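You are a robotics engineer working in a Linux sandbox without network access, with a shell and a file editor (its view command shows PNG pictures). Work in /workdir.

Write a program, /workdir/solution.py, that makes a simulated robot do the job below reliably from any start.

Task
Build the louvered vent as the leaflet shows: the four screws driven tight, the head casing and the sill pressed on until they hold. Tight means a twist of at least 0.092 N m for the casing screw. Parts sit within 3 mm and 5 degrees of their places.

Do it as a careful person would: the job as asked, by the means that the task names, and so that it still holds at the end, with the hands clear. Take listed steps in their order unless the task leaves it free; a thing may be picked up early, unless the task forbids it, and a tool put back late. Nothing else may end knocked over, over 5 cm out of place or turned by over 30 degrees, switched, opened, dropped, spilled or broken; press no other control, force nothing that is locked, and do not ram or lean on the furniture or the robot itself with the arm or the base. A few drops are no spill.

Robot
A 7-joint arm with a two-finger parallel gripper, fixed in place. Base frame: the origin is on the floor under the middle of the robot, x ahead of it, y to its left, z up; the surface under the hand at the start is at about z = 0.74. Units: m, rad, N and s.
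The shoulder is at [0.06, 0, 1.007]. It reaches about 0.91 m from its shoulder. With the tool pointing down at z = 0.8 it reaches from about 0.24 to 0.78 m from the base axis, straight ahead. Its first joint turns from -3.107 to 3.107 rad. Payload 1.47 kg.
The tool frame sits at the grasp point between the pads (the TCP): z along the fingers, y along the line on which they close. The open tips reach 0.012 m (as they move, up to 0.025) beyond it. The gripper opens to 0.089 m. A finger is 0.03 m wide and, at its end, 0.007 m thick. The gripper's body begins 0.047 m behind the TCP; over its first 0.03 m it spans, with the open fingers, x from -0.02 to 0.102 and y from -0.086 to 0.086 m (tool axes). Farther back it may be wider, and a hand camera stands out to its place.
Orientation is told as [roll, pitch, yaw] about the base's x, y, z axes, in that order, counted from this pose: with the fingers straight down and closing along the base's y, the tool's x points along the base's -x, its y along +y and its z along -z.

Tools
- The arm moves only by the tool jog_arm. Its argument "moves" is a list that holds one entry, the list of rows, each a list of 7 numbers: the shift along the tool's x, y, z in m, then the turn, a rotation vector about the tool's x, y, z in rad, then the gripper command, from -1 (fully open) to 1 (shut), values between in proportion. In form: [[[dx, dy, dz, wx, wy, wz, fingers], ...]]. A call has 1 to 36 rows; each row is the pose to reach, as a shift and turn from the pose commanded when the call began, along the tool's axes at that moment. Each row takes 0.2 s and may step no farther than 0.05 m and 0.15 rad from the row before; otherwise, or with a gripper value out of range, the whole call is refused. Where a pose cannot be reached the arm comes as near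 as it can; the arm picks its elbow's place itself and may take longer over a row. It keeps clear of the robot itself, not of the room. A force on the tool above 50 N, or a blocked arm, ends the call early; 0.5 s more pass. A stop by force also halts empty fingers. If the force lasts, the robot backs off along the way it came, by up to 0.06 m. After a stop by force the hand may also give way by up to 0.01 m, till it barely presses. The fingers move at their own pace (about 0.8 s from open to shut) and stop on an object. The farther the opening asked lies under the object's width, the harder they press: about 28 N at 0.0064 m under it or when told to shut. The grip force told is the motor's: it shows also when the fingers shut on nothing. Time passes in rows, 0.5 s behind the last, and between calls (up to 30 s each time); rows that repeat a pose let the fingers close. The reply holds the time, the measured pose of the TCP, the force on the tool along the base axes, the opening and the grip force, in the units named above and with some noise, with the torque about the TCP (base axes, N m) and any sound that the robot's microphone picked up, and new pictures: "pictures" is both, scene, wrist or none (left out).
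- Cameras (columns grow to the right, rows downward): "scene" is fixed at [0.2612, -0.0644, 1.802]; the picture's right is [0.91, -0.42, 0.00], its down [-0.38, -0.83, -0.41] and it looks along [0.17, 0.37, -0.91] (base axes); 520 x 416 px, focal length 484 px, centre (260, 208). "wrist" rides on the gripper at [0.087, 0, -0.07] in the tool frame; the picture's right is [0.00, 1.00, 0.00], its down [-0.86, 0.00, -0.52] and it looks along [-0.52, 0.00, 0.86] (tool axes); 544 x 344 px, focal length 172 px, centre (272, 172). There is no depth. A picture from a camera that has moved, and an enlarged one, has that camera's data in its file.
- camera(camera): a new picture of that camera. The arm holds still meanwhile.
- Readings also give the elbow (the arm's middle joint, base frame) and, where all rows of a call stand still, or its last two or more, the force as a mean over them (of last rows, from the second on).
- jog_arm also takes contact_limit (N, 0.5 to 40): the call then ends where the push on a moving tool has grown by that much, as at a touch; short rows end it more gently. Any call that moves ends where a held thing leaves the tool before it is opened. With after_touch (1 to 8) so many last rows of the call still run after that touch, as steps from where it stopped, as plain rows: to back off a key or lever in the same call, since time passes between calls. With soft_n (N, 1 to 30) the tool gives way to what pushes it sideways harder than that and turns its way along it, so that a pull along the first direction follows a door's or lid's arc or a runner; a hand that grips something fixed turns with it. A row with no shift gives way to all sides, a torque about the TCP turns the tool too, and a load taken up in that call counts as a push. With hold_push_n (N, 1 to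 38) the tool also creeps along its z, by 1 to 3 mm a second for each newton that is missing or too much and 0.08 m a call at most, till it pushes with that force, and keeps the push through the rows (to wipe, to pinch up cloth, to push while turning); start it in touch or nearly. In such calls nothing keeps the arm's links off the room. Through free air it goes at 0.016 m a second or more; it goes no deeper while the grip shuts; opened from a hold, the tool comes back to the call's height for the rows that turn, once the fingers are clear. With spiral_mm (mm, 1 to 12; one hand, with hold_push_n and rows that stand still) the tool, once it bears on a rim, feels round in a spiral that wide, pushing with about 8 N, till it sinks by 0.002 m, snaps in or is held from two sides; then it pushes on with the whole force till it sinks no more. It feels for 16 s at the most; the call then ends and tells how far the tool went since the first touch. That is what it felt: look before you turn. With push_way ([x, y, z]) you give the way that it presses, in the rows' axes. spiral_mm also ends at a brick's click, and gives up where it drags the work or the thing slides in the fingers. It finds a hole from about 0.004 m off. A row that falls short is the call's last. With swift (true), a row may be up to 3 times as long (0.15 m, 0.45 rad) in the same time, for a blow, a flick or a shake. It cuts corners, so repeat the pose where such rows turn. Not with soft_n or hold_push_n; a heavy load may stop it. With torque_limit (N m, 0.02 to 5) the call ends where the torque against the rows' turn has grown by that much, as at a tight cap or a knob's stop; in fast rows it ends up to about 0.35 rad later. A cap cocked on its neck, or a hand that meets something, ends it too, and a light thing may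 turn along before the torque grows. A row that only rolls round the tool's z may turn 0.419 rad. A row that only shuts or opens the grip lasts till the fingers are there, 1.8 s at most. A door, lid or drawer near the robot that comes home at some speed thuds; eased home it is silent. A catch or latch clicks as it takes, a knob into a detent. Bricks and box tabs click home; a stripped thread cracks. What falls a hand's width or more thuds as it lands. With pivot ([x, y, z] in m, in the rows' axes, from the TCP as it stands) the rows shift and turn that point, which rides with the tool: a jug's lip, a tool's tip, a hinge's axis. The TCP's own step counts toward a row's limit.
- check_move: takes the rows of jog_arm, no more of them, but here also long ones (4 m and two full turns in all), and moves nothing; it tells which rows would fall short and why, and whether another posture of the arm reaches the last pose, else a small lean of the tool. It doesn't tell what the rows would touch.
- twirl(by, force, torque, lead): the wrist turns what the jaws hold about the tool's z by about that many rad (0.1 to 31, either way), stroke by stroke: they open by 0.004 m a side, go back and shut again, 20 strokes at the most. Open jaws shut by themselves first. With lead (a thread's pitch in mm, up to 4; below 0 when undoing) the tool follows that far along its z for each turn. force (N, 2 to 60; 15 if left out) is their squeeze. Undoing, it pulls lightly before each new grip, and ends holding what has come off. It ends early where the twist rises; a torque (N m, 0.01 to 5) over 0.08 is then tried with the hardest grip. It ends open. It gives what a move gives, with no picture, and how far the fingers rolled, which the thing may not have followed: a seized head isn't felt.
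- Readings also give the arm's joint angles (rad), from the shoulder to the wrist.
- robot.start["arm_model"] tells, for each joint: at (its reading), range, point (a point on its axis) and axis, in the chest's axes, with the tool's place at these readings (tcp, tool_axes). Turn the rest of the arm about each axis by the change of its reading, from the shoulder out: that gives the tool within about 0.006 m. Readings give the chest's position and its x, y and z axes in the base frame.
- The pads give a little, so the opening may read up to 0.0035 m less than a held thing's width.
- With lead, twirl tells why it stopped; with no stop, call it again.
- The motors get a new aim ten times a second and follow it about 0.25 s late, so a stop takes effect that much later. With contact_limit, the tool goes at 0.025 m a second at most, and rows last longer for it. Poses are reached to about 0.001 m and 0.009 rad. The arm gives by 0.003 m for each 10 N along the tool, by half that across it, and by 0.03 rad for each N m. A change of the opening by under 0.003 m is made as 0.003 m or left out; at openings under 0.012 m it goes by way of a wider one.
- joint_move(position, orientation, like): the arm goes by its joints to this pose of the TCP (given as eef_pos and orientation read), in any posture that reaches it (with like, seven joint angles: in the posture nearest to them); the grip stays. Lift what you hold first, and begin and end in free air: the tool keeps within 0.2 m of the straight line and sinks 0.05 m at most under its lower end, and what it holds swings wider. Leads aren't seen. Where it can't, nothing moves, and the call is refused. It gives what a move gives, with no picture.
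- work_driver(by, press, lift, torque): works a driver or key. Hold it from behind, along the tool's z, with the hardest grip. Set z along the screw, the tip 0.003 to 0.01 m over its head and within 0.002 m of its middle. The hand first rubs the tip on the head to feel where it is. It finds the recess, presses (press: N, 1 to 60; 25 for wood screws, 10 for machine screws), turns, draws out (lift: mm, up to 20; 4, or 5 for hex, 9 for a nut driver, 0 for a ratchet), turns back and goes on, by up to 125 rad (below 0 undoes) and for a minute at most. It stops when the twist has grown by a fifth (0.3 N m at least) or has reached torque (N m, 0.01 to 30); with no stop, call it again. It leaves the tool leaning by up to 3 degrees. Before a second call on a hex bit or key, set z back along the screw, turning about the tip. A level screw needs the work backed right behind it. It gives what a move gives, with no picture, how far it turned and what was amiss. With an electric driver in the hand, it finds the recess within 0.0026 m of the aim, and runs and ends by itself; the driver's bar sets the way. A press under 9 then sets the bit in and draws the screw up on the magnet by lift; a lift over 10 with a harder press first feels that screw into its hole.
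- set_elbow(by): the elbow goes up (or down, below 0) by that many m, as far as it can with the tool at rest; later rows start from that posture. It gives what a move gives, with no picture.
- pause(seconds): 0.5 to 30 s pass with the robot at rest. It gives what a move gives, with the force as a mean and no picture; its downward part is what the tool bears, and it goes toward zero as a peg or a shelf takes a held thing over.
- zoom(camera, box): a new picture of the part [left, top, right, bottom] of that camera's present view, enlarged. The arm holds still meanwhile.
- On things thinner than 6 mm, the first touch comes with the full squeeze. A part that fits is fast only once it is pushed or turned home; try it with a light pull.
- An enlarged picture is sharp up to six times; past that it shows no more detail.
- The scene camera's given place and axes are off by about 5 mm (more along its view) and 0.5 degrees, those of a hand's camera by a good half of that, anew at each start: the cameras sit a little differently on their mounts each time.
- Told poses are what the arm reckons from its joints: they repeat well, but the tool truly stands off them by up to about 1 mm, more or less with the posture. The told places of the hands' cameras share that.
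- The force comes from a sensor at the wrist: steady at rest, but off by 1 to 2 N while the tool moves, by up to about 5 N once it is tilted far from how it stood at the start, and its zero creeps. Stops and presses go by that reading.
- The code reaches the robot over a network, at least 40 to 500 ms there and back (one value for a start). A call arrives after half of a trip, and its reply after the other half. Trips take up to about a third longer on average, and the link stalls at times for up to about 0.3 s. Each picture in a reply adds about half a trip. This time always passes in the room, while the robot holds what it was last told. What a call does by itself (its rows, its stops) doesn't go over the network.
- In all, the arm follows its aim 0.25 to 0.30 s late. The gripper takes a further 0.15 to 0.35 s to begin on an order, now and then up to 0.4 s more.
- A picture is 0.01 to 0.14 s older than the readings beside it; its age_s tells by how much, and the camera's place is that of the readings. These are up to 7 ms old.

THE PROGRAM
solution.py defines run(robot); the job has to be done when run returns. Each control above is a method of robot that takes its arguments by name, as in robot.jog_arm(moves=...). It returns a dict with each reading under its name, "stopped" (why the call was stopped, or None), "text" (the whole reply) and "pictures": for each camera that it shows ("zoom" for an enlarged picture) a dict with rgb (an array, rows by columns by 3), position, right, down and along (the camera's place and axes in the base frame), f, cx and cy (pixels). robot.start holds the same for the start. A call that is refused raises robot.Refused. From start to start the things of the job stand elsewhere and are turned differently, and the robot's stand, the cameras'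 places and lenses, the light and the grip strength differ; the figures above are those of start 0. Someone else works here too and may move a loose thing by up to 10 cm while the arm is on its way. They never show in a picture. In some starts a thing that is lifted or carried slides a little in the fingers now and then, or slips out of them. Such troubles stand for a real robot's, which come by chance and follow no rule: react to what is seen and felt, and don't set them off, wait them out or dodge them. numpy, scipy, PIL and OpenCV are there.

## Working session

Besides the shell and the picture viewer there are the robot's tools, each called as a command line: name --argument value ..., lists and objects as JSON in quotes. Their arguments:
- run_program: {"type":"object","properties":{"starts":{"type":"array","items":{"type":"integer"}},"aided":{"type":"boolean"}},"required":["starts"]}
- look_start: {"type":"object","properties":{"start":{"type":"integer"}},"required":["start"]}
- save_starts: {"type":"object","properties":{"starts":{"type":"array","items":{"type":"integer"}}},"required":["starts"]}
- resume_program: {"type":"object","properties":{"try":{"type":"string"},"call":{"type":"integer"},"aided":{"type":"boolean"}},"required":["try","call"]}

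Start 0 reads:
t: 0.0
eef_pos: [0.1569, 0.4917, 1.0773]
orientation: [-0.002, 0.0, 0.0]
force: [0.0, 0.0, 0.0]
moment: [0.0, 0.0, 0.0]
finger_gap: 0.0888
finger_force: 0.1
joint angles: [1.363, 0.079, 0.014, 1.63, -0.002, 1.433, -1.765]
elbow: [0.0751, 0.074, 1.2951]
chest position: [0.0001, -0.0, 1.0069]
chest axes: [[1.0, -0.0002, 0.0], [0.0002, 1.0, 0.0], [0.0, 0.0, 1.0]]
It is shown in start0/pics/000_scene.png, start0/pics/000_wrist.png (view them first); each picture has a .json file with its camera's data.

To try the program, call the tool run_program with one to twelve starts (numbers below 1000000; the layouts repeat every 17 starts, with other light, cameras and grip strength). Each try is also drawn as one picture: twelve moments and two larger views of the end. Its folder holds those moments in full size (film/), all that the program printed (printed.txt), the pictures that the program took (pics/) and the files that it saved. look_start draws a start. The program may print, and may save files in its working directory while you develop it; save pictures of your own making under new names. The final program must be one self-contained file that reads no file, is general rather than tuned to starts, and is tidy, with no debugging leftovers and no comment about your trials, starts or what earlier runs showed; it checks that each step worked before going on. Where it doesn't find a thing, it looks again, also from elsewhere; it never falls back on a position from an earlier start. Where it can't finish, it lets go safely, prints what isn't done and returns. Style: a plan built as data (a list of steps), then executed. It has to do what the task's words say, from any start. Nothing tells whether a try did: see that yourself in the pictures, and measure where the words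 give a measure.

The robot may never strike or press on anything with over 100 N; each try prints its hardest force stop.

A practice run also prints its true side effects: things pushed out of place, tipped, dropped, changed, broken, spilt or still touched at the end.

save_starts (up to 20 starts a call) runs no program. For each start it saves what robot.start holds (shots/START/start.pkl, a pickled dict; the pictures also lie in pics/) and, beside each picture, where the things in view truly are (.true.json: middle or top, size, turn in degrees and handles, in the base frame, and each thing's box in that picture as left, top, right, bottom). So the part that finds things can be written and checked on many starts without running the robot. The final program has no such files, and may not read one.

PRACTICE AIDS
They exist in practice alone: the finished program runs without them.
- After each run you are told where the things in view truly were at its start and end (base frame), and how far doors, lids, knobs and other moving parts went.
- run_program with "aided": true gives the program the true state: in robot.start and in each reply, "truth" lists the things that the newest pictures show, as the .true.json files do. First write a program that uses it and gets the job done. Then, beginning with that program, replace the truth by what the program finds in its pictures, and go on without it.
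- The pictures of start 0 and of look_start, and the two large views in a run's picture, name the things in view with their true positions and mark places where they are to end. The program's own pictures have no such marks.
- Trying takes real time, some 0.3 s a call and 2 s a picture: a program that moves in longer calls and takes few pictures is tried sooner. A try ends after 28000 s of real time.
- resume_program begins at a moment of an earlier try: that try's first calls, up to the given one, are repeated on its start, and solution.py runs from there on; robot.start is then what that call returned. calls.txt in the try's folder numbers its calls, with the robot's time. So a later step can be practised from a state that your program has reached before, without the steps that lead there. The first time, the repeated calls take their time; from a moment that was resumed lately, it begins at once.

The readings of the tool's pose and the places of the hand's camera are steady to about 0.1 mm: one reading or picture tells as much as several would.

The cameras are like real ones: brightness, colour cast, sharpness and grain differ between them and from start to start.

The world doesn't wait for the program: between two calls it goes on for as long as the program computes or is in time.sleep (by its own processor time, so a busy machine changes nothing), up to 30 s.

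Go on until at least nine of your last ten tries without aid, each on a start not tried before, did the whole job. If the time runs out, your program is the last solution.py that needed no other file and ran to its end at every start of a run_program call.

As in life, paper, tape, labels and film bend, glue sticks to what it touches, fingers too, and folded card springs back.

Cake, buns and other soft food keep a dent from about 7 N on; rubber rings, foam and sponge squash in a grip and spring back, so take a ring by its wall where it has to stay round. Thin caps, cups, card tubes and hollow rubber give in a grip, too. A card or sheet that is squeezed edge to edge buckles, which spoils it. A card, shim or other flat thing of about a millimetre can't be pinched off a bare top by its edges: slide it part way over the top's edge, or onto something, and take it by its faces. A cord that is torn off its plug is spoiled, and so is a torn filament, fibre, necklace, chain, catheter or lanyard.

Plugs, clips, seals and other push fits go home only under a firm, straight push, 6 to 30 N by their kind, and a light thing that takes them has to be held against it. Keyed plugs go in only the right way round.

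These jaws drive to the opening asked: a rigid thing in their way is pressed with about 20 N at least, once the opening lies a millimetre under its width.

```bash
cd /workdir; ls -laR . | head -50; cat start0/pics/*.json; nproc; free -g; python3 --version
```

```text
.:
total 16
drwxr-xr-x  4 agent agent 4096 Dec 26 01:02 .
drwxr-xr-x 22 root  root  4096 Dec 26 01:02 ..
drwxr-xr-x  2 agent agent 4096 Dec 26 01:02 pics
drwxr-xr-x  3 agent agent 4096 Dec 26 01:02 start0

./pics:
total 8
drwxr-xr-x 2 agent agent 4096 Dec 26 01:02 .
drwxr-xr-x 4 agent agent 4096 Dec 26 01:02 ..

./start0:
total 12
drwxr-xr-x 3 agent agent 4096 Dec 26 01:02 .
drwxr-xr-x 4 agent agent 4096 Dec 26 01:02 ..
drwxr-xr-x 2 agent agent 4096 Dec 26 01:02 pics

./start0/pics:
total 656
drwxr-xr-x 2 agent agent   4096 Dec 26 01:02 .
drwxr-xr-x 3 agent agent   4096 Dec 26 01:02 ..
-rw-r--r-- 1 agent agent    196 Jan  1  1970 000_scene.json
-rw-r--r-- 1 agent agent 339974 Jan  1  1970 000_scene.png
-rw-r--r-- 1 agent agent    196 Jan  1  1970 000_wrist.json
-rw-r--r-- 1 agent agent 307326 Jan  1  1970 000_wrist.png
{"position": [0.2612, -0.0644, 1.802], "right": [0.907, -0.4212, 0.0], "down": [-0.3846, -0.8281, -0.4079], "along": [0.1718, 0.3699, -0.913], "f": 484.1, "cx": 260.0, "cy": 208.0, "age_s": 0.047}{"position": [0.0701, 0.4921, 1.146], "right": [0.0015, 1.0, -0.0012], "down": [0.8562, -0.0007, 0.5167], "along": [0.5167, -0.0018, -0.8562], "f": 171.6, "cx": 272.0, "cy": 172.0, "age_s": 0.028}2
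               total        used        free      shared  buff/cache   available
Mem:               3           0           3           0           0           3
Swap:              0           0           0
Python 3.13.15
```

View /workdir/start0/pics/000_scene.png

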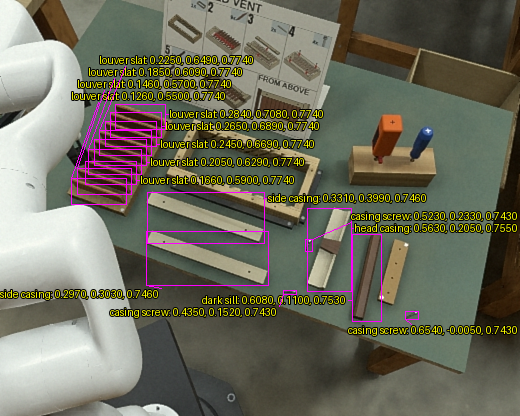

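View /workdir/start0/pics/000_wrist.png

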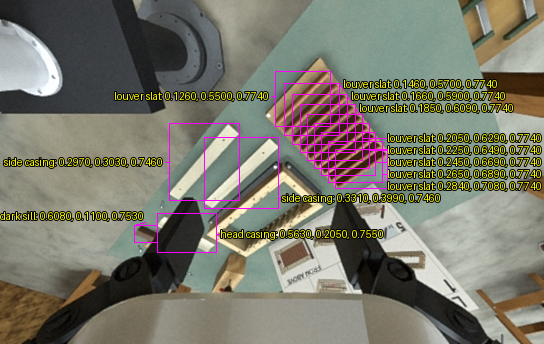

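save_starts --starts '[0,1,2,3,4,5,6,7,8,9,10,11,12,13,14,15,16]'

```text
shots/0: start.pkl, pics/000_scene.true.json, pics/000_wrist.true.json
shots/1: start.pkl, pics/000_scene.true.json, pics/000_wrist.true.json
shots/2: start.pkl, pics/000_scene.true.json, pics/000_wrist.true.json
shots/3: start.pkl, pics/000_scene.true.json, pics/000_wrist.true.json
shots/4: start.pkl, pics/000_scene.true.json, pics/000_wrist.true.json
shots/5: start.pkl, pics/000_scene.true.json, pics/000_wrist.true.json
shots/6: start.pkl, pics/000_scene.true.json, pics/000_wrist.true.json
shots/7: start.pkl, pics/000_scene.true.json, pics/000_wrist.true.json
shots/8: start.pkl, pics/000_scene.true.json, pics/000_wrist.true.json
shots/9: start.pkl, pics/000_scene.true.json, pics/000_wrist.true.json
shots/10: start.pkl, pics/000_scene.true.json, pics/000_wrist.true.json
shots/11: start.pkl, pics/000_scene.true.json, pics/000_wrist.true.json
shots/12: start.pkl, pics/000_scene.true.json, pics/000_wrist.true.json
shots/13: start.pkl, pics/000_scene.true.json, pics/000_wrist.true.json
shots/14: start.pkl, pics/000_scene.true.json, pics/000_wrist.true.json
shots/15: start.pkl, pics/000_scene.true.json, pics/000_wrist.true.json
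shots/16: start.pkl, pics/000_scene.true.json, pics/000_wrist.true.json
```

look_start --start 1

```text
t: 0.0
eef_pos: [0.4374, 0.1859, 1.0185]
orientation: [0.0, 0.0, 0.0]
force: [0.0, 0.0, 0.0]
moment: [0.0, 0.0, 0.0]
finger_gap: 0.0889
finger_force: 0.1
joint angles: [1.489, -0.333, -0.909, 2.089, -0.272, 1.272, -2.452]
elbow: [0.0957, -0.0682, 1.294]
chest position: [-0.0001, 0.0, 1.0071]
chest axes: [[1.0, -0.0002, 0.0], [0.0002, 1.0, 0.0], [0.0, 0.0, 1.0]]
pictures: runs/002_start1/pics/000_scene.png, runs/002_start1/pics/000_wrist.png
```

```bash
cd /workdir; cat shots/0/pics/000_scene.true.json; echo; ls -R shots/0 runs; python3 -c "
import pickle
d=pickle.load(open('shots/0/start.pkl','rb'))
for k,v in d.items():
    if k=='pictures':
        for c,p in v.items(): print(c,{a:(b.shape if hasattr(b,'shape') and b.ndim>1 else b) for a,b in p.items()})
    else: print(k,v)
"; pip list 2>/dev/null
```

```text
{"time_s": 0.0, "things": [{"name": "louver slat", "centre": [0.126, 0.55, 0.774], "size": [0.007, 0.131, 0.058], "yaw": 45.0, "tilt": 0, "foot_top_z": [0.745, 0.803], "box": [71, 178, 126, 204]}, {"name": "louver slat", "centre": [0.146, 0.57, 0.774], "size": [0.007, 0.131, 0.058], "yaw": 45.0, "tilt": 0, "foot_top_z": [0.745, 0.803], "box": [77, 168, 131, 194]}, {"name": "louver slat", "centre": [0.166, 0.59, 0.774], "size": [0.007, 0.131, 0.058], "yaw": 45.0, "tilt": 0, "foot_top_z": [0.745, 0.803], "box": [85, 161, 136, 184]}, {"name": "louver slat", "centre": [0.185, 0.609, 0.774], "size": [0.007, 0.131, 0.058], "yaw": 45.0, "tilt": 0, "foot_top_z": [0.745, 0.803], "box": [88, 149, 141, 174]}, {"name": "louver slat", "centre": [0.205, 0.629, 0.774], "size": [0.007, 0.131, 0.058], "yaw": 45.0, "tilt": 0, "foot_top_z": [0.745, 0.803], "box": [94, 139, 146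, 165]}, {"name": "louver slat", "centre": [0.225, 0.649, 0.774], "size": [0.007, 0.131, 0.058], "yaw": 45.0, "tilt": 0, "foot_top_z": [0.745, 0.803], "box": [99, 130, 151, 155]}, {"name": "louver slat", "centre": [0.245, 0.669, 0.774], "size": [0.007, 0.131, 0.058], "yaw": 45.0, "tilt": 0, "foot_top_z": [0.745, 0.803], "box": [105, 121, 156, 146]}, {"name": "louver slat", "centre": [0.265, 0.689, 0.774], "size": [0.007, 0.131, 0.058], "yaw": 45.0, "tilt": 0, "foot_top_z": [0.745, 0.803], "box": [110, 112, 161, 137]}, {"name": "louver slat", "centre": [0.284, 0.708, 0.774], "size": [0.007, 0.131, 0.058], "yaw": 45.0, "tilt": 0, "foot_top_z": [0.745, 0.803], "box": [115, 104, 165, 129]}, {"name": "side casing", "centre": [0.297, 0.303, 0.746], "size": [0.287, 0.032, 0.013], "yaw": -45.0, "tilt": 0, "foot_top_z": [0.74, 0.753], "box": [146, 231, 268, 285]}, {"name": "side casing", "centre": [0.331, 0.399, 0.746], "size": [0.287, 0.032, 0.013], "yaw": 135.0, "tilt": 0, "foot_top_z": [0.74, 0.753], "box": [147, 192, 264, 243]}, {"name": "head casing", "centre": [0.563, 0.205, 0.755], "size": [0.041, 0.196, 0.03], "yaw": -46.0, "tilt": 0, "foot_top_z": [0.74, 0.77], "box": [307, 208, 351, 291]}, {"name": "dark sill", "centre": [0.608, 0.11, 0.753], "size": [0.023, 0.196, 0.027], "yaw": 138.0, "tilt": 0, "foot_top_z": [0.74, 0.767], "box": [352, 234, 381, 321]}, {"name": "casing screw", "centre": [0.435, 0.152, 0.743], "size": [0.009, 0.009, 0.028], "yaw": -135.0, "tilt": 84, "foot_top_z": [0.736, 0.75], "box": [283, 290, 296, 294]}, {"name": "casing screw", "centre": [0.523, 0.233, 0.743], "size": [0.009, 0.009, 0.028], "yaw": 155.0, "tilt": 84, "foot_top_z": [0.736, 0.75], "box": [305, 239, 312, 251]}, {"name": "casing screw", "centre": [0.654, -0.005, 0.743], "size": [0.009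, 0.009, 0.028], "yaw": -93.0, "tilt": 84, "foot_top_z": [0.736, 0.751], "box": [405, 311, 418, 319]}]}
runs:
002_start1

runs/002_start1:
pics

runs/002_start1/pics:
000_scene.json
000_scene.png
000_wrist.json
000_wrist.png

shots/0:
pics
start.pkl

shots/0/pics:
000_scene.json
000_scene.png
000_scene.true.json
000_wrist.json
000_wrist.png
000_wrist.true.json
stopped None
text t: 0.0
eef_pos: [0.1569, 0.4917, 1.0773]
orientation: [-0.002, 0.0, 0.0]
force: [0.0, 0.0, 0.0]
moment: [0.0, 0.0, 0.0]
finger_gap: 0.0888
finger_force: 0.1
joint angles: [1.363, 0.079, 0.014, 1.63, -0.002, 1.433, -1.765]
elbow: [0.0751, 0.074, 1.2951]
chest position: [0.0001, -0.0, 1.0069]
chest axes: [[1.0, -0.0002, 0.0], [0.0002, 1.0, 0.0], [0.0, 0.0, 1.0]]
t 0.0
eef_pos [0.1569, 0.4917, 1.0773]
orientation [-0.002, 0.0, 0.0]
force [0.0, 0.0, 0.0]
moment [0.0, 0.0, 0.0]
finger_gap 0.0888
finger_force 0.1
joint angles [1.363, 0.079, 0.014, 1.63, -0.002, 1.433, -1.765]
elbow [0.0751, 0.074, 1.2951]
chest position [0.0001, -0.0, 1.0069]
chest axes [[1.0, -0.0002, 0.0], [0.0002, 1.0, 0.0], [0.0, 0.0, 1.0]]
scene {'position': array([ 0.2612, -0.0644,  1.802 ]), 'right': array([ 0.907 , -0.4212,  0.    ]), 'down': array([-0.3846, -0.8281, -0.4079]), 'along': array([ 0.1718,  0.3699, -0.913 ]), 'f': 484.1, 'cx': 260.0, 'cy': 208.0, 'age_s': 0.047, 'rgb': (416, 520, 3)}
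wrist {'position': array([0.0701, 0.4921, 1.146 ]), 'right': array([ 0.0015,  1.    , -0.0012]), 'down': array([ 8.562e-01, -7.000e-04,  5.167e-01]), 'along': array([ 0.5167, -0.0018, -0.8562]), 'f': 171.6, 'cx': 272.0, 'cy': 172.0, 'age_s': 0.028, 'rgb': (344, 544, 3)}
arm_model {'at': [1.36345, 0.07924, 0.01361, 1.63049, -0.00087, 1.43309, -1.76453], 'range': [[-3.05433, 3.05433], [-2.02458, 2.05949], [-3.05433, 3.05433], [-0.05236, 3.15905], [-3.05433, 3.05433], [-1.65806, 3.10669], [-3.05433, 3.05433]], 'point': [[0.06, 0.0, 0.0], [0.06, 0.0, 0.0], [0.0648, 0.0227, 0.2921], [0.0748, 0.0741, 0.2879], [0.1422, 0.4174, 0.3173], [0.1422, 0.4174, 0.3173], [0.1568, 0.4919, 0.2202]], 'axis': [[0.0, 0.0, 1.0], [-0.9786, 0.2058, 0.0], [0.0163, 0.0775, 0.9969], [-0.9813, 0.1925, 0.0011], [0.1905, 0.9719, -0.1384], [-0.9813, 0.1924, 0.0002], [-0.0004, -0.0011, -1.0]], 'slides': [False, False, False, False, False, False, False], 'tcp': [0.1568, 0.4917, 0.0704], 'tool_axes': [[-1.0, -0.0001, 0.0004], [-0.0001, 1.0, -0.0011], [-0.0004, -0.0011, -1.0]]}
```

View /workdir/runs/002_start1/pics/000_scene.png

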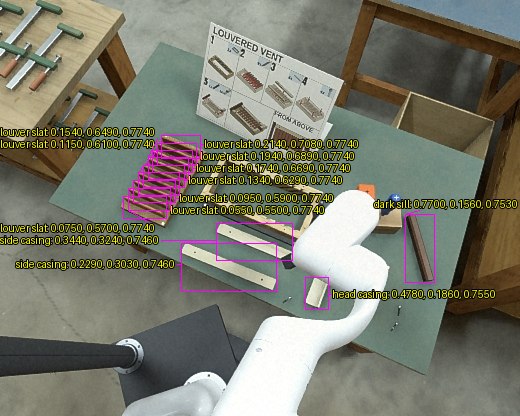

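```bash
cd /workdir; cat > solution.py <<'E'
from PIL import Image
def run(robot):
    boxes={'leaf':[150,0,350,150],'l1':[160,0,250,70],'l2':[240,10,330,80],'l3':[160,45,250,120],'l4':[240,65,330,140],'frame':[170,110,330,235],'rack':[60,95,180,220],'drv':[340,100,445,195],'parts':[290,195,430,330],'cas':[135,180,280,295]}
    for k,b in boxes.items():
        r=robot.zoom(camera='scene',box=b)
        p=r['pictures']['zoom']
        print(k,p['rgb'].shape,p['f'],p['cx'],p['cy'],r['t'])
        Image.fromarray(p['rgb']).save(f'z_{k}.png')
    print(r['text'])
    print([m for m in dir(robot) if not m.startswith('_')])
E
```

```text
(no output)
```

run_program --starts '[0]' --aided true

```text
start 0: the program crashed; ended at 0 s after 1 calls; force stops 0; side effects: none; picture: runs/003_start0/film.png
truly, at the start (base frame, m): louver slat middle [0.126, 0.55, 0.774], turned 45.0 degrees; louver slat middle [0.146, 0.57, 0.774], turned 45.0 degrees; louver slat middle [0.166, 0.59, 0.774], turned 45.0 degrees; louver slat middle [0.185, 0.609, 0.774], turned 45.0 degrees; louver slat middle [0.205, 0.629, 0.774], turned 45.0 degrees; louver slat middle [0.225, 0.649, 0.774], turned 45.0 degrees; louver slat middle [0.245, 0.669, 0.774], turned 45.0 degrees; louver slat middle [0.265, 0.689, 0.774], turned 45.0 degrees; louver slat middle [0.284, 0.708, 0.774], turned 45.0 degrees; side casing middle [0.297, 0.303, 0.746], turned -45.0 degrees; side casing middle [0.331, 0.399, 0.746], turned 135.0 degrees; head casing middle [0.563, 0.205, 0.755], turned -46.0 degrees; dark sill middle [0.608, 0.11, 0.753], turned 138.0 degrees; casing screw middle [0.435, 0.152, 0.743], turned -135.0 degrees; casing screw middle [0.523, 0.233, 0.743], turned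 155.0 degrees; casing screw middle [0.654, -0.005, 0.743], turned -93.0 degrees
truly, at the end (base frame, m): louver slat middle [0.126, 0.55, 0.774], turned 45.0 degrees; louver slat middle [0.146, 0.57, 0.774], turned 45.0 degrees; louver slat middle [0.166, 0.59, 0.774], turned 45.0 degrees; louver slat middle [0.185, 0.609, 0.774], turned 45.0 degrees; louver slat middle [0.205, 0.629, 0.774], turned 45.0 degrees; louver slat middle [0.225, 0.649, 0.774], turned 45.0 degrees; louver slat middle [0.245, 0.669, 0.774], turned 45.0 degrees; louver slat middle [0.265, 0.689, 0.774], turned 45.0 degrees; louver slat middle [0.284, 0.708, 0.774], turned 45.0 degrees; side casing middle [0.297, 0.303, 0.746], turned -45.0 degrees; side casing middle [0.331, 0.399, 0.746], turned 135.0 degrees; head casing middle [0.563, 0.205, 0.755], turned -46.0 degrees; dark sill middle [0.608, 0.11, 0.753], turned 138.0 degrees; casing screw middle [0.435, 0.152, 0.743], turned -135.0 degrees; casing screw middle [0.523, 0.233, 0.743], turned 155.0 degrees; casing screw middle [0.654, -0.005, 0.743], turned -93.0 degrees
Traceback (most recent call last):
  File "solution.py", line 7, in run
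    print(k,p['rgb'].shape,p['f'],p['cx'],p['cy'],r['t'])
                                                  ~^^^^^
KeyError: 't'
```

```bash
cd /workdir; sed -i "s/,r\['t'\])/,r.keys())/" solution.py; ls -R runs/003_start0
```

```text
runs/003_start0:
calls.txt
film
film.png
pics
printed.txt
solution.py

runs/003_start0/film:
00_0s.png
01_0s.png
02_0s.png
03_0s.png
04_0s.png
05_0s.png
06_0s.png
07_0s.png
08_0s.png
09_0s.png
10_0s.png
11_0s.png

runs/003_start0/pics:
000_scene.json
000_scene.png
000_wrist.json
000_wrist.png
001_zoom.json
001_zoom.png
```

run_program --starts '[0]' --aided true

```text
start 0: the program ran to its end; ended at 6 s after 10 calls; force stops 0; side effects: none; picture: runs/004_start0/film.png
truly, at the start (base frame, m): louver slat middle [0.126, 0.55, 0.774], turned 45.0 degrees; louver slat middle [0.146, 0.57, 0.774], turned 45.0 degrees; louver slat middle [0.166, 0.59, 0.774], turned 45.0 degrees; louver slat middle [0.185, 0.609, 0.774], turned 45.0 degrees; louver slat middle [0.205, 0.629, 0.774], turned 45.0 degrees; louver slat middle [0.225, 0.649, 0.774], turned 45.0 degrees; louver slat middle [0.245, 0.669, 0.774], turned 45.0 degrees; louver slat middle [0.265, 0.689, 0.774], turned 45.0 degrees; louver slat middle [0.284, 0.708, 0.774], turned 45.0 degrees; side casing middle [0.297, 0.303, 0.746], turned -45.0 degrees; side casing middle [0.331, 0.399, 0.746], turned 135.0 degrees; head casing middle [0.563, 0.205, 0.755], turned -46.0 degrees; dark sill middle [0.608, 0.11, 0.753], turned 138.0 degrees; casing screw middle [0.435, 0.152, 0.743], turned -135.0 degrees; casing screw middle [0.523, 0.233, 0.743], turned 155.0 degrees; casing screw middle [0.654, -0.005, 0.743], turned -93.0 degrees
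truly, at the end (base frame, m): louver slat middle [0.126, 0.55, 0.774], turned 45.0 degrees; louver slat middle [0.146, 0.57, 0.774], turned 45.0 degrees; louver slat middle [0.166, 0.59, 0.774], turned 45.0 degrees; louver slat middle [0.185, 0.609, 0.774], turned 45.0 degrees; louver slat middle [0.205, 0.629, 0.774], turned 45.0 degrees; louver slat middle [0.225, 0.649, 0.774], turned 45.0 degrees; louver slat middle [0.245, 0.669, 0.774], turned 45.0 degrees; louver slat middle [0.265, 0.689, 0.774], turned 45.0 degrees; louver slat middle [0.284, 0.708, 0.774], turned 45.0 degrees; side casing middle [0.297, 0.303, 0.746], turned -45.0 degrees; side casing middle [0.331, 0.399, 0.746], turned 135.0 degrees; head casing middle [0.563, 0.205, 0.755], turned -46.0 degrees; dark sill middle [0.608, 0.11, 0.753], turned 138.0 degrees; casing screw middle [0.435, 0.152, 0.743], turned -135.0 degrees; casing screw middle [0.523, 0.233, 0.743], turned 155.0 degrees; casing screw middle [0.654, -0.005, 0.743], turned -93.0 degrees
leaf (416, 520, 3) 1258.7 286.0 540.8 dict_keys(['stopped', 'text', '2.60 times; it has an f, cx and cy of its own', 'truth', 'pictures'])
l1 (416, 520, 3) 2797.1 577.8 1201.8 dict_keys(['stopped', 'text', '5.78 times; it has an f, cx and cy of its own', 'truth', 'pictures'])
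l2 (416, 520, 3) 2797.1 115.6 1149.8 dict_keys(['stopped', 'text', '5.78 times; it has an f, cx and cy of its own', 'truth', 'pictures'])
l3 (416, 520, 3) 2685.2 565.1 904.1 dict_keys(['stopped', 'text', '5.55 times; it has an f, cx and cy of its own', 'truth', 'pictures'])
l4 (416, 520, 3) 2685.2 121.3 793.2 dict_keys(['stopped', 'text', '5.55 times; it has an f, cx and cy of its own', 'truth', 'pictures'])
frame (416, 520, 3) 1573.4 292.5 323.4 dict_keys(['stopped', 'text', '3.25 times; it has an f, cx and cy of its own', 'truth', 'pictures'])
rack (416, 520, 3) 1611.1 725.9 376.1 dict_keys(['stopped', 'text', '3.33 times; it has an f, cx and cy of its own', 'truth', 'pictures'])
drv (416, 520, 3) 2119.9 -320.2 472.9 dict_keys(['stopped', 'text', '4.38 times; it has an f, cx and cy of its own', 'truth', 'pictures'])
parts (416, 520, 3) 1491.8 -48.1 40.1 dict_keys(['stopped', 'text', '3.08 times; it has an f, cx and cy of its own', 'truth', 'pictures'])
cas (416, 520, 3) 1736.1 448.3 102.2 dict_keys(['stopped', 'text', '3.59 times; it has an f, cx and cy of its own', 'truth', 'pictures'])
3.59 times; it has an f, cx and cy of its own
['Refused', 'start']
```

```bash
cd /workdir; ls . runs/004_start0; python3 -c "
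from PIL import Image
import glob
def sheet(fs,out,cols=2):
    ims=[Image.open(f) for f in fs]
    w,h=ims[0].size
    S=Image.new('RGB',(w*cols,h*((len(ims)+cols-1)//cols)))
    for i,im in enumerate(ims): S.paste(im,(w*(i%cols),h*(i//cols)))
    S.save(out)
d='runs/004_start0/'
sheet([d+'z_%s.png'%k for k in ['l1','l2','l3','l4']],'pics/a.png')
sheet([d+'z_%s.png'%k for k in ['leaf','frame','rack','drv','parts','cas']],'pics/b.png',3)
"
```

```text
.:
pics
runs
shots
solution.py
start0

runs/004_start0:
calls.txt
film
film.png
pics
printed.txt
solution.py
z_cas.png
z_drv.png
z_frame.png
z_l1.png
z_l2.png
z_l3.png
z_l4.png
z_leaf.png
z_parts.png
z_rack.png
```

View /workdir/pics/a.png

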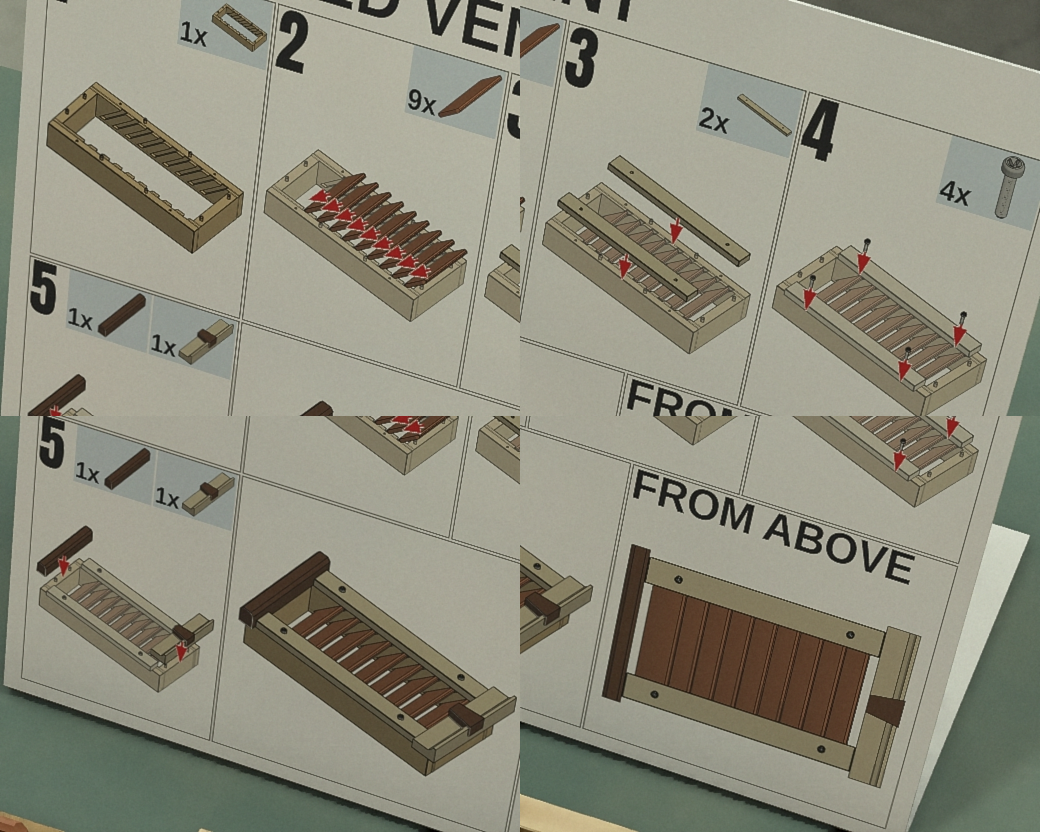

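View /workdir/pics/b.png

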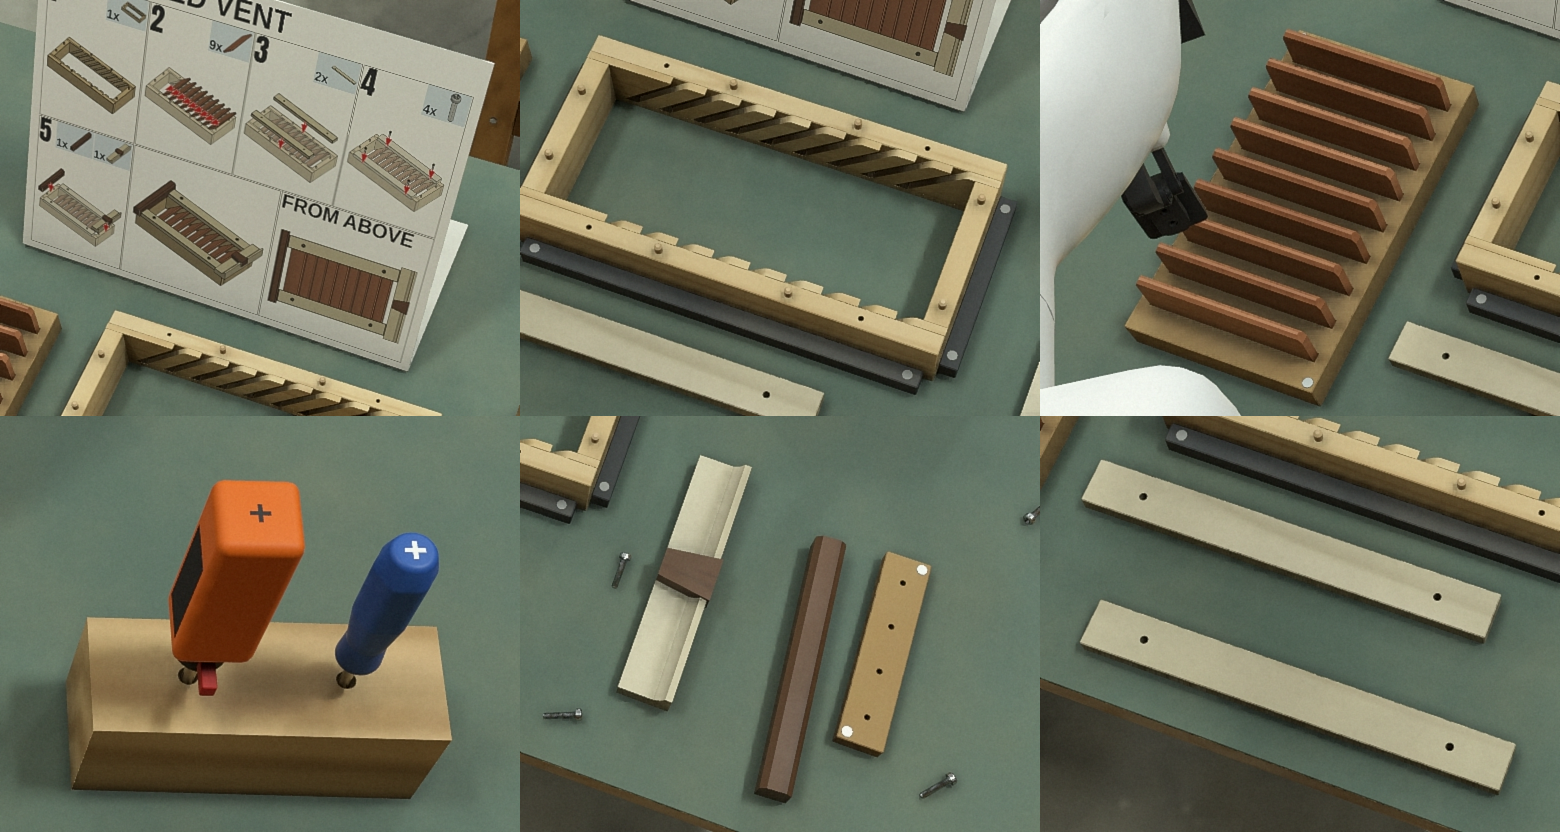

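View /workdir/runs/004_start0/film.png

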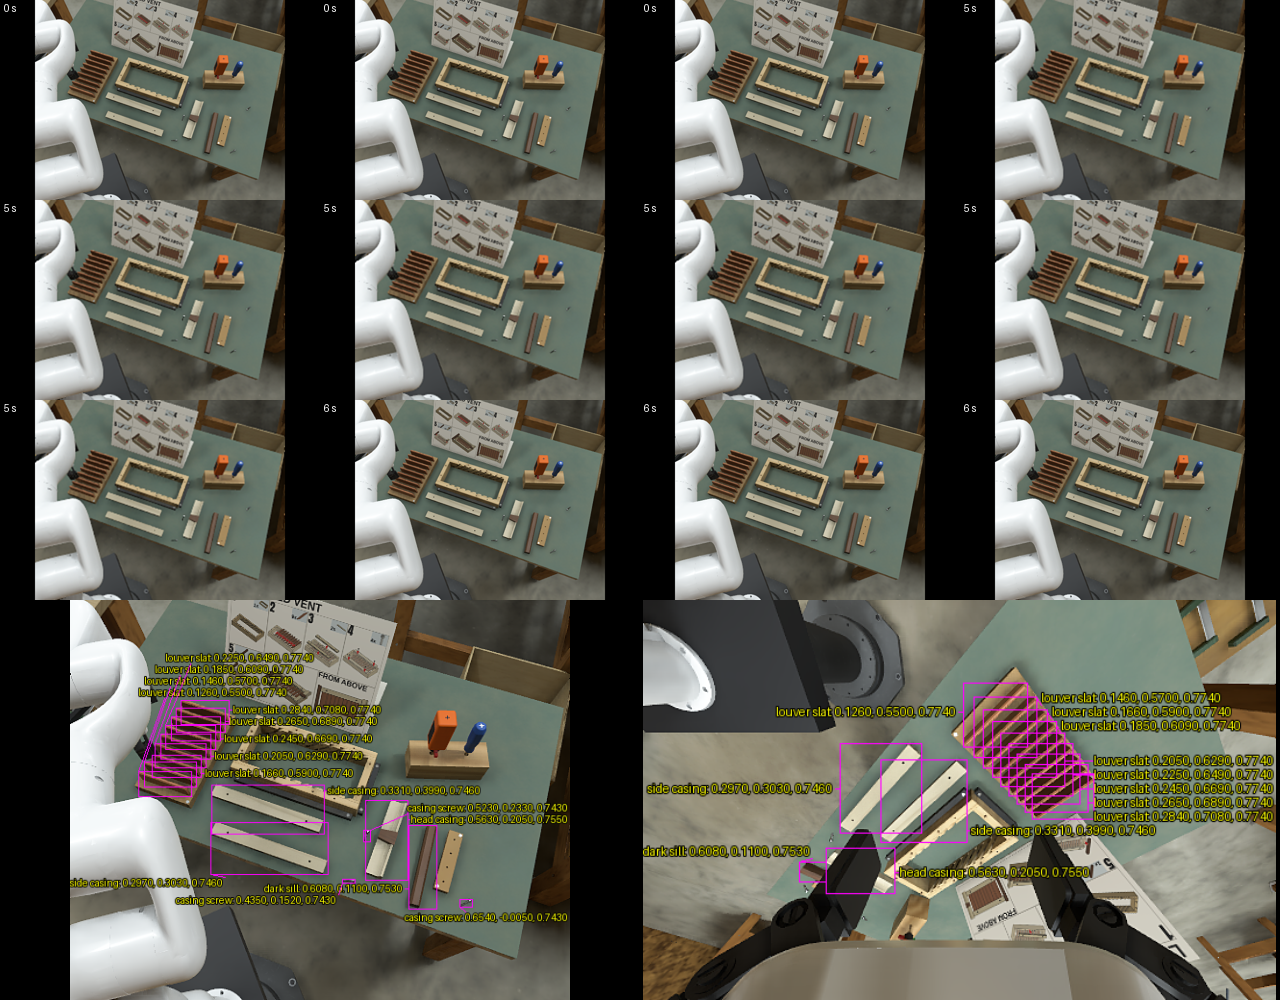

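```bash
cd /workdir; mkdir -p dev; cat > dev/u.py <<'E'
from PIL import Image
import numpy as np, pickle, json, glob
def sheet(fs,out,cols=2,scale=1.0):
    ims=[Image.open(f).convert('RGB') if isinstance(f,str) else Image.fromarray(np.asarray(f).astype('uint8')) for f in fs]
    if scale!=1: ims=[i.resize((int(i.size[0]*scale),int(i.size[1]*scale)),Image.LANCZOS) for i in ims]
    w=max(i.size[0] for i in ims);h=max(i.size[1] for i in ims)
    S=Image.new('RGB',(w*cols,h*((len(ims)+cols-1)//cols)))
    for i,im in enumerate(ims): S.paste(im,(w*(i%cols),h*(i//cols)))
    S.save(out)
E
python3 -c "
import sys; sys.path.insert(0,'dev')
from u import *
S=[pickle.load(open(f'shots/{i}/start.pkl','rb')) for i in range(17)]
sheet([s['pictures']['scene']['rgb'] for s in S[:9]],'pics/a.png',3)
sheet([s['pictures']['scene']['rgb'] for s in S[9:]],'pics/b.png',3)
for i,s in enumerate(S):
    p=s['pictures']['scene']
    print(i,s['eef_pos'],s['orientation'],s['joint angles'],s['chest position'],p['position'],p['along'],p['f'],s['pictures']['wrist']['f'])
for i in range(17):
    T={}
    for c in ('scene','wrist'):
        for t in json.load(open(f'shots/{i}/pics/000_{c}.true.json'))['things']:
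            T[(t['name'],tuple(t['centre']))]=t
    print('---',i)
    sl=sorted([t for t in T.values() if t['name']=='louver slat'],key=lambda t:t['centre'][1])
    if sl: print('slats',len(sl),sl[0]['centre'],sl[-1]['centre'],sl[0]['yaw'],sl[0]['size'])
    for t in T.values():
        if t['name']!='louver slat': print(' ',t['name'],t['centre'],t['yaw'],t['tilt'],t['size'])
"
```

```text
0 [0.1569, 0.4917, 1.0773] [-0.002, 0.0, 0.0] [1.363, 0.079, 0.014, 1.63, -0.002, 1.433, -1.765] [0.0001, -0.0, 1.0069] [ 0.2612 -0.0644  1.802 ] [ 0.1718  0.3699 -0.913 ] 484.1 171.6
1 [0.4374, 0.1859, 1.0185] [0.0, 0.0, 0.0] [1.489, -0.333, -0.909, 2.089, -0.272, 1.272, -2.452] [-0.0001, 0.0, 1.0071] [0.2228 0.0413 1.8436] [ 0.1275  0.3322 -0.9346] 382.0 171.6
2 [0.4177, 0.3219, 1.0915] [0.0, 0.0, 0.0] [0.717, 0.012, 0.016, 1.67, 0.0, 1.459, -2.409] [-0.0001, -0.0002, 1.007] [ 0.1799 -0.0274  1.7895] [ 0.2785  0.3174 -0.9065] 484.2 171.6
3 [0.4101, 0.3419, 1.0517] [0.0, 0.0, 0.0] [0.745, 0.033, 0.03, 1.759, -0.002, 1.349, -2.367] [-0.0, -0.0, 1.0069] [ 0.428  -0.2454  1.8113] [ 0.0473  0.4286 -0.9022] 503.1 171.6
4 [0.1133, 0.4186, 1.0928] [0.0, 0.002, -0.003] [1.436, -0.188, 0.005, 1.881, 0.002, 1.449, -1.696] [-0.0001, -0.0001, 1.0072] [ 0.4734 -0.1744  1.7976] [-0.0473  0.3405 -0.9391] 399.8 171.6
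5 [0.4119, 0.3398, 1.0329] [0.0, 0.0, 0.0] [0.738, 0.035, 0.03, 1.812, -0.002, 1.297, -2.374] [-0.0001, 0.0001, 1.0069] [0.3377 0.0461 1.8638] [ 0.0292  0.1832 -0.9827] 452.9 171.6
6 [0.2597, 0.349, 1.0667] [-0.002, 0.0, 0.0] [1.052, -0.26, 0.0, 2.025, -0.002, 1.379, -2.089] [-0.0002, 0.0001, 1.0069] [0.0994 0.1668 1.8275] [ 0.2319  0.0997 -0.9676] 446.6 171.6
7 [0.4088, 0.3179, 1.0929] [0.0, 0.0, 0.0] [0.731, -0.017, 0.009, 1.7, 0.0, 1.459, -2.403] [-0.0001, -0.0, 1.007] [ 0.244  -0.0684  2.166 ] [ 0.1124  0.2562 -0.9601] 571.5 171.6
8 [0.444, 0.1959, 1.0565] [0.0, -0.002, 0.0] [1.127, -0.202, -0.593, 1.96, -0.115, 1.351, -2.571] [0.0, 0.0, 1.007] [0.3183 0.0644 1.875 ] [ 0.1046  0.0244 -0.9942] 402.1 171.6
9 [0.4467, 0.224, 1.0009] [0.0, 0.0, 0.0] [0.571, -0.096, -0.044, 2.049, -0.005, 1.189, -2.613] [0.0, 0.0001, 1.0068] [ 0.0933 -0.3088  1.8064] [ 0.3017  0.1121 -0.9468] 473.9 171.6
10 [0.266, 0.3979, 1.0809] [0.0, -0.002, 0.002] [1.068, -0.106, 0.024, 1.833, 0.002, 1.414, -2.053] [-0.0, 0.0, 1.0068] [ 0.4824 -0.1117  1.8209] [-0.1015  0.3172 -0.9429] 389.6 171.6
11 [0.1881, 0.4682, 1.0349] [0.0, 0.0, 0.0] [1.285, 0.023, 0.019, 1.82, 0.0, 1.3, -1.838] [-0.0, -0.0001, 1.0069] [ 0.4104 -0.0513  1.8259] [ 0.0304  0.2157 -0.976 ] 435.6 171.6
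12 [0.4527, -0.0966, 1.004] [0.0, 0.0, 0.0] [-0.716, -0.267, 0.429, 2.185, 0.117, 1.203, 2.8] [0.0002, 0.0001, 1.0069] [ 0.3966 -0.1031  1.8535] [-0.0517  0.2272 -0.9725] 409.7 171.6
13 [0.4593, 0.0567, 1.0039] [0.0, -0.002, -0.001] [1.534, -0.71, -1.094, 2.149, -0.628, 1.405, -2.461] [0.0001, -0.0001, 1.007] [0.02   0.1627 1.7895] [ 0.2869  0.0889 -0.9538] 471.9 171.6
14 [0.2941, 0.2416, 0.9956] [0.0, -0.002, -0.002] [0.784, -0.476, 0.017, 2.41, 0.007, 1.206, -2.344] [-0.0001, -0.0002, 1.007] [0.2447 0.0715 1.8167] [ 0.2481  0.2199 -0.9435] 492.0 171.6
15 [0.4178, -0.1988, 1.0349] [0.0, 0.0, 0.0] [-0.674, -0.237, 0.148, 2.091, 0.037, 1.286, 2.602] [0.0002, 0.0, 1.007] [-0.0438 -0.1431  2.1417] [ 3.405e-01  5.000e-04 -9.403e-01] 571.5 171.6
16 [0.4139, 0.3376, 1.0633] [0.0, 0.0, -0.002] [0.733, 0.033, 0.03, 1.726, -0.002, 1.382, -2.377] [0.0, 0.0002, 1.007] [0.183  0.0958 2.1772] [ 0.1601  0.1773 -0.971 ] 571.5 171.6
--- 0
slats 9 [0.126, 0.55, 0.774] [0.284, 0.708, 0.774] 45.0 [0.007, 0.131, 0.058]
  side casing [0.297, 0.303, 0.746] -45.0 0 [0.287, 0.032, 0.013]
  side casing [0.331, 0.399, 0.746] 135.0 0 [0.287, 0.032, 0.013]
  head casing [0.563, 0.205, 0.755] -46.0 0 [0.041, 0.196, 0.03]
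  dark sill [0.608, 0.11, 0.753] 138.0 0 [0.023, 0.196, 0.027]
  casing screw [0.435, 0.152, 0.743] -135.0 84 [0.009, 0.009, 0.028]
  casing screw [0.523, 0.233, 0.743] 155.0 84 [0.009, 0.009, 0.028]
  casing screw [0.654, -0.005, 0.743] -93.0 84 [0.009, 0.009, 0.028]
--- 1
slats 9 [0.055, 0.55, 0.774] [0.214, 0.708, 0.774] 45.0 [0.007, 0.131, 0.058]
  side casing [0.229, 0.303, 0.746] -43.0 0 [0.287, 0.032, 0.013]
  side casing [0.344, 0.324, 0.746] 136.0 0 [0.287, 0.032, 0.013]
  head casing [0.478, 0.186, 0.755] -44.0 0 [0.041, 0.196, 0.03]
  dark sill [0.77, 0.156, 0.753] -14.0 0 [0.023, 0.196, 0.027]
  casing screw [0.53, 0.166, 0.743] -175.0 84 [0.009, 0.009, 0.028]
  casing screw [0.351, 0.155, 0.743] -99.0 84 [0.009, 0.009, 0.028]
  casing screw [0.598, -0.016, 0.743] -64.0 84 [0.009, 0.009, 0.028]
--- 2
slats 9 [0.197, 0.479, 0.774] [0.355, 0.638, 0.774] 45.0 [0.007, 0.131, 0.058]
  side casing [0.376, 0.235, 0.746] -45.0 0 [0.287, 0.032, 0.013]
  side casing [0.365, 0.328, 0.746] -50.0 0 [0.287, 0.032, 0.013]
  head casing [0.704, 0.172, 0.755] -45.0 0 [0.041, 0.196, 0.03]
  dark sill [0.744, 0.078, 0.753] -50.0 0 [0.023, 0.196, 0.027]
  casing screw [0.625, 0.033, 0.743] 158.0 84 [0.009, 0.009, 0.028]
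  casing screw [0.878, 0.094, 0.743] 100.0 84 [0.009, 0.009, 0.028]
  vent frame [0.534, 0.392, 0.769] -45.0 0 [0.33, 0.164, 0.058]
--- 3
slats 9 [0.197, 0.409, 0.774] [0.355, 0.567, 0.774] 45.0 [0.007, 0.131, 0.058]
  side casing [0.298, 0.242, 0.746] -41.0 0 [0.287, 0.032, 0.013]
  side casing [0.408, 0.248, 0.746] -44.0 0 [0.287, 0.032, 0.013]
  head casing [0.598, 0.069, 0.755] -34.0 0 [0.041, 0.196, 0.03]
  dark sill [0.7, 0.01, 0.753] -43.0 0 [0.023, 0.196, 0.027]
  casing screw [0.719, 0.144, 0.743] 67.0 84 [0.009, 0.009, 0.028]
  casing screw [0.879, -0.081, 0.743] 13.0 84 [0.009, 0.009, 0.028]
  casing screw [0.808, -0.049, 0.743] -38.0 84 [0.009, 0.009, 0.028]
--- 4
slats 9 [0.126, 0.409, 0.774] [0.284, 0.567, 0.774] 45.0 [0.007, 0.131, 0.058]
  side casing [0.31, 0.173, 0.746] -39.0 0 [0.287, 0.032, 0.013]
  side casing [0.379, 0.218, 0.746] -45.0 0 [0.287, 0.032, 0.013]
  head casing [0.54, 0.049, 0.755] 116.0 0 [0.041, 0.196, 0.03]
  dark sill [0.633, -0.005, 0.753] -37.0 0 [0.023, 0.196, 0.027]
--- 5
slats 9 [0.161, 0.444, 0.774] [0.32, 0.602, 0.774] 45.0 [0.007, 0.131, 0.058]
  side casing [0.328, 0.215, 0.746] -47.0 0 [0.287, 0.032, 0.013]
  side casing [0.345, 0.295, 0.746] -48.0 0 [0.287, 0.032, 0.013]
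  head casing [0.591, 0.105, 0.755] -45.0 0 [0.041, 0.196, 0.03]
  dark sill [0.695, 0.054, 0.753] -45.0 0 [0.023, 0.196, 0.027]
  casing screw [0.683, -0.151, 0.743] 60.0 84 [0.009, 0.009, 0.028]
  vent frame [0.499, 0.357, 0.769] -45.0 0 [0.33, 0.164, 0.058]
  vent leaflet [0.619, 0.549, 0.873] -41.0 0 [0.42, 0.193, 0.265]
--- 6
slats 9 [0.091, 0.515, 0.774] [0.249, 0.673, 0.774] 45.0 [0.007, 0.131, 0.058]
  side casing [0.197, 0.334, 0.746] -47.0 0 [0.287, 0.032, 0.013]
  side casing [0.365, 0.277, 0.746] -50.0 0 [0.287, 0.032, 0.013]
  head casing [0.54, 0.151, 0.755] -43.0 0 [0.041, 0.196, 0.03]
  dark sill [0.56, 0.09, 0.753] -46.0 0 [0.023, 0.196, 0.027]
  vent frame [0.428, 0.428, 0.769] -45.0 0 [0.33, 0.164, 0.058]
--- 7
slats 9 [0.126, 0.409, 0.774] [0.284, 0.567, 0.774] 45.0 [0.007, 0.131, 0.058]
  side casing [0.306, 0.164, 0.746] -45.0 0 [0.287, 0.032, 0.013]
  side casing [0.34, 0.254, 0.746] -48.0 0 [0.287, 0.032, 0.013]
  head casing [0.555, 0.053, 0.755] -45.0 0 [0.041, 0.196, 0.03]
  dark sill [0.654, 0.06, 0.753] -47.0 0 [0.023, 0.196, 0.027]
  vent frame [0.463, 0.322, 0.769] -45.0 0 [0.33, 0.164, 0.058]
  electric cross screwdriver [0.773, 0.228, 0.899] -35.0 0 [0.042, 0.042, 0.134]
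  vent leaflet [0.588, 0.598, 0.873] -42.0 0 [0.42, 0.193, 0.265]
--- 8
slats 9 [0.428, 0.45, 0.774] [0.652, 0.45, 0.774] 0.0 [0.007, 0.131, 0.058]
  side casing [0.366, 0.27, 0.746] 92.0 0 [0.287, 0.032, 0.013]
  side casing [0.45, 0.17, 0.746] -99.0 0 [0.287, 0.032, 0.013]
  head casing [0.515, -0.089, 0.755] -100.0 0 [0.041, 0.196, 0.03]
  dark sill [0.381, -0.256, 0.753] 11.0 0 [0.023, 0.196, 0.027]
  casing screw [0.461, -0.223, 0.743] 162.0 84 [0.009, 0.009, 0.028]
  casing screw [0.411, -0.003, 0.743] 147.0 84 [0.009, 0.009, 0.028]
  vent frame [0.605, 0.15, 0.769] -90.0 0 [0.33, 0.164, 0.058]
--- 9
slats 9 [0.378, 0.15, 0.774] [0.602, 0.15, 0.774] 0.0 [0.007, 0.131, 0.058]
  side casing [0.346, -0.115, 0.746] -91.0 0 [0.287, 0.032, 0.013]
  side casing [0.409, -0.129, 0.746] -87.0 0 [0.287, 0.032, 0.013]
  head casing [0.43, -0.404, 0.755] -90.0 0 [0.041, 0.196, 0.03]
  dark sill [0.402, -0.501, 0.753] 92.0 0 [0.023, 0.196, 0.027]
  casing screw [0.521, -0.606, 0.743] -66.0 84 [0.009, 0.009, 0.028]
--- 10
slats 9 [0.126, 0.479, 0.774] [0.284, 0.638, 0.774] 45.0 [0.007, 0.131, 0.058]
  side casing [0.333, 0.217, 0.746] -48.0 0 [0.287, 0.032, 0.013]
  side casing [0.36, 0.293, 0.746] -39.0 0 [0.287, 0.032, 0.013]
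  head casing [0.551, 0.13, 0.755] -66.0 0 [0.041, 0.196, 0.03]
  dark sill [0.629, 0.05, 0.753] -49.0 0 [0.023, 0.196, 0.027]
  vent frame [0.463, 0.392, 0.769] -45.0 0 [0.33, 0.164, 0.058]
--- 11
slats 9 [0.161, 0.373, 0.774] [0.32, 0.532, 0.774] 45.0 [0.007, 0.131, 0.058]
  side casing [0.321, 0.152, 0.746] -50.0 0 [0.287, 0.032, 0.013]
  side casing [0.369, 0.213, 0.746] -45.0 0 [0.287, 0.032, 0.013]
  head casing [0.598, 0.023, 0.755] -43.0 0 [0.041, 0.196, 0.03]
  dark sill [0.669, -0.022, 0.753] -31.0 0 [0.023, 0.196, 0.027]
  vent frame [0.499, 0.286, 0.769] -45.0 0 [0.33, 0.164, 0.058]
--- 12
slats 9 [0.161, 0.373, 0.774] [0.32, 0.532, 0.774] 45.0 [0.007, 0.131, 0.058]
  side casing [0.302, 0.157, 0.746] -45.0 0 [0.287, 0.032, 0.013]
  side casing [0.439, 0.146, 0.746] -42.0 0 [0.287, 0.032, 0.013]
  head casing [0.587, -0.011, 0.755] -49.0 0 [0.041, 0.196, 0.03]
  dark sill [0.643, -0.035, 0.753] -45.0 0 [0.023, 0.196, 0.027]
  casing screw [0.412, 0.024, 0.743] -146.0 84 [0.009, 0.009, 0.028]
  electric cross screwdriver [0.7, 0.144, 0.899] -37.0 0 [0.042, 0.042, 0.134]
  cross screwdriver [0.768, 0.095, 0.841] -37.0 1 [0.032, 0.028, 0.19]
--- 13
slats 9 [0.055, 0.479, 0.774] [0.214, 0.638, 0.774] 45.0 [0.007, 0.131, 0.058]
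  side casing [0.254, 0.204, 0.746] -48.0 0 [0.287, 0.032, 0.013]
  side casing [0.3, 0.302, 0.746] -46.0 0 [0.287, 0.032, 0.013]
  head casing [0.48, 0.165, 0.755] -45.0 0 [0.041, 0.196, 0.03]
  dark sill [0.551, 0.045, 0.753] -39.0 0 [0.023, 0.196, 0.027]
  casing screw [0.452, 0.055, 0.743] -36.0 84 [0.009, 0.009, 0.028]
  casing screw [0.495, 0.087, 0.743] -98.0 84 [0.009, 0.009, 0.028]
  electric cross screwdriver [0.629, 0.278, 0.899] -55.0 0 [0.042, 0.042, 0.134]
--- 14
slats 9 [0.232, 0.515, 0.774] [0.39, 0.673, 0.774] 45.0 [0.007, 0.131, 0.058]
  side casing [0.426, 0.254, 0.746] -41.0 0 [0.287, 0.032, 0.013]
  side casing [0.458, 0.363, 0.746] -41.0 0 [0.287, 0.032, 0.013]
  head casing [0.659, 0.18, 0.755] 154.0 0 [0.041, 0.196, 0.03]
  dark sill [0.765, 0.113, 0.753] -43.0 0 [0.023, 0.196, 0.027]
  casing screw [0.867, -0.005, 0.743] -97.0 84 [0.009, 0.009, 0.028]
  casing screw [0.661, 0.007, 0.743] -91.0 84 [0.009, 0.009, 0.028]
  casing screw [0.724, -0.026, 0.743] 28.0 84 [0.009, 0.009, 0.028]
--- 15
slats 9 [0.328, 0.2, 0.774] [0.552, 0.2, 0.774] 0.0 [0.007, 0.131, 0.058]
  side casing [0.289, -0.032, 0.746] -87.0 0 [0.287, 0.032, 0.013]
  side casing [0.379, -0.128, 0.746] -95.0 0 [0.287, 0.032, 0.013]
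  head casing [0.363, -0.357, 0.755] -79.0 0 [0.041, 0.196, 0.03]
  dark sill [0.38, -0.43, 0.753] -90.0 0 [0.023, 0.196, 0.027]
  casing screw [0.267, -0.505, 0.743] 129.0 84 [0.009, 0.009, 0.028]
  casing screw [0.289, -0.561, 0.743] -105.0 84 [0.009, 0.009, 0.028]
  casing screw [0.463, -0.465, 0.743] -110.0 84 [0.009, 0.009, 0.028]
--- 16
slats 9 [0.161, 0.515, 0.774] [0.32, 0.673, 0.774] 45.0 [0.007, 0.131, 0.058]
  side casing [0.312, 0.304, 0.746] -49.0 0 [0.287, 0.032, 0.013]
  side casing [0.354, 0.383, 0.746] -45.0 0 [0.287, 0.032, 0.013]
  head casing [0.582, 0.163, 0.755] -44.0 0 [0.041, 0.196, 0.03]
  dark sill [0.643, 0.089, 0.753] -56.0 0 [0.023, 0.196, 0.027]
  casing screw [0.473, 0.14, 0.743] -105.0 84 [0.009, 0.009, 0.028]
  vent frame [0.499, 0.428, 0.769] -45.0 0 [0.33, 0.164, 0.058]
  electric cross screwdriver [0.805, 0.285, 0.899] -73.0 0 [0.042, 0.042, 0.134]
```

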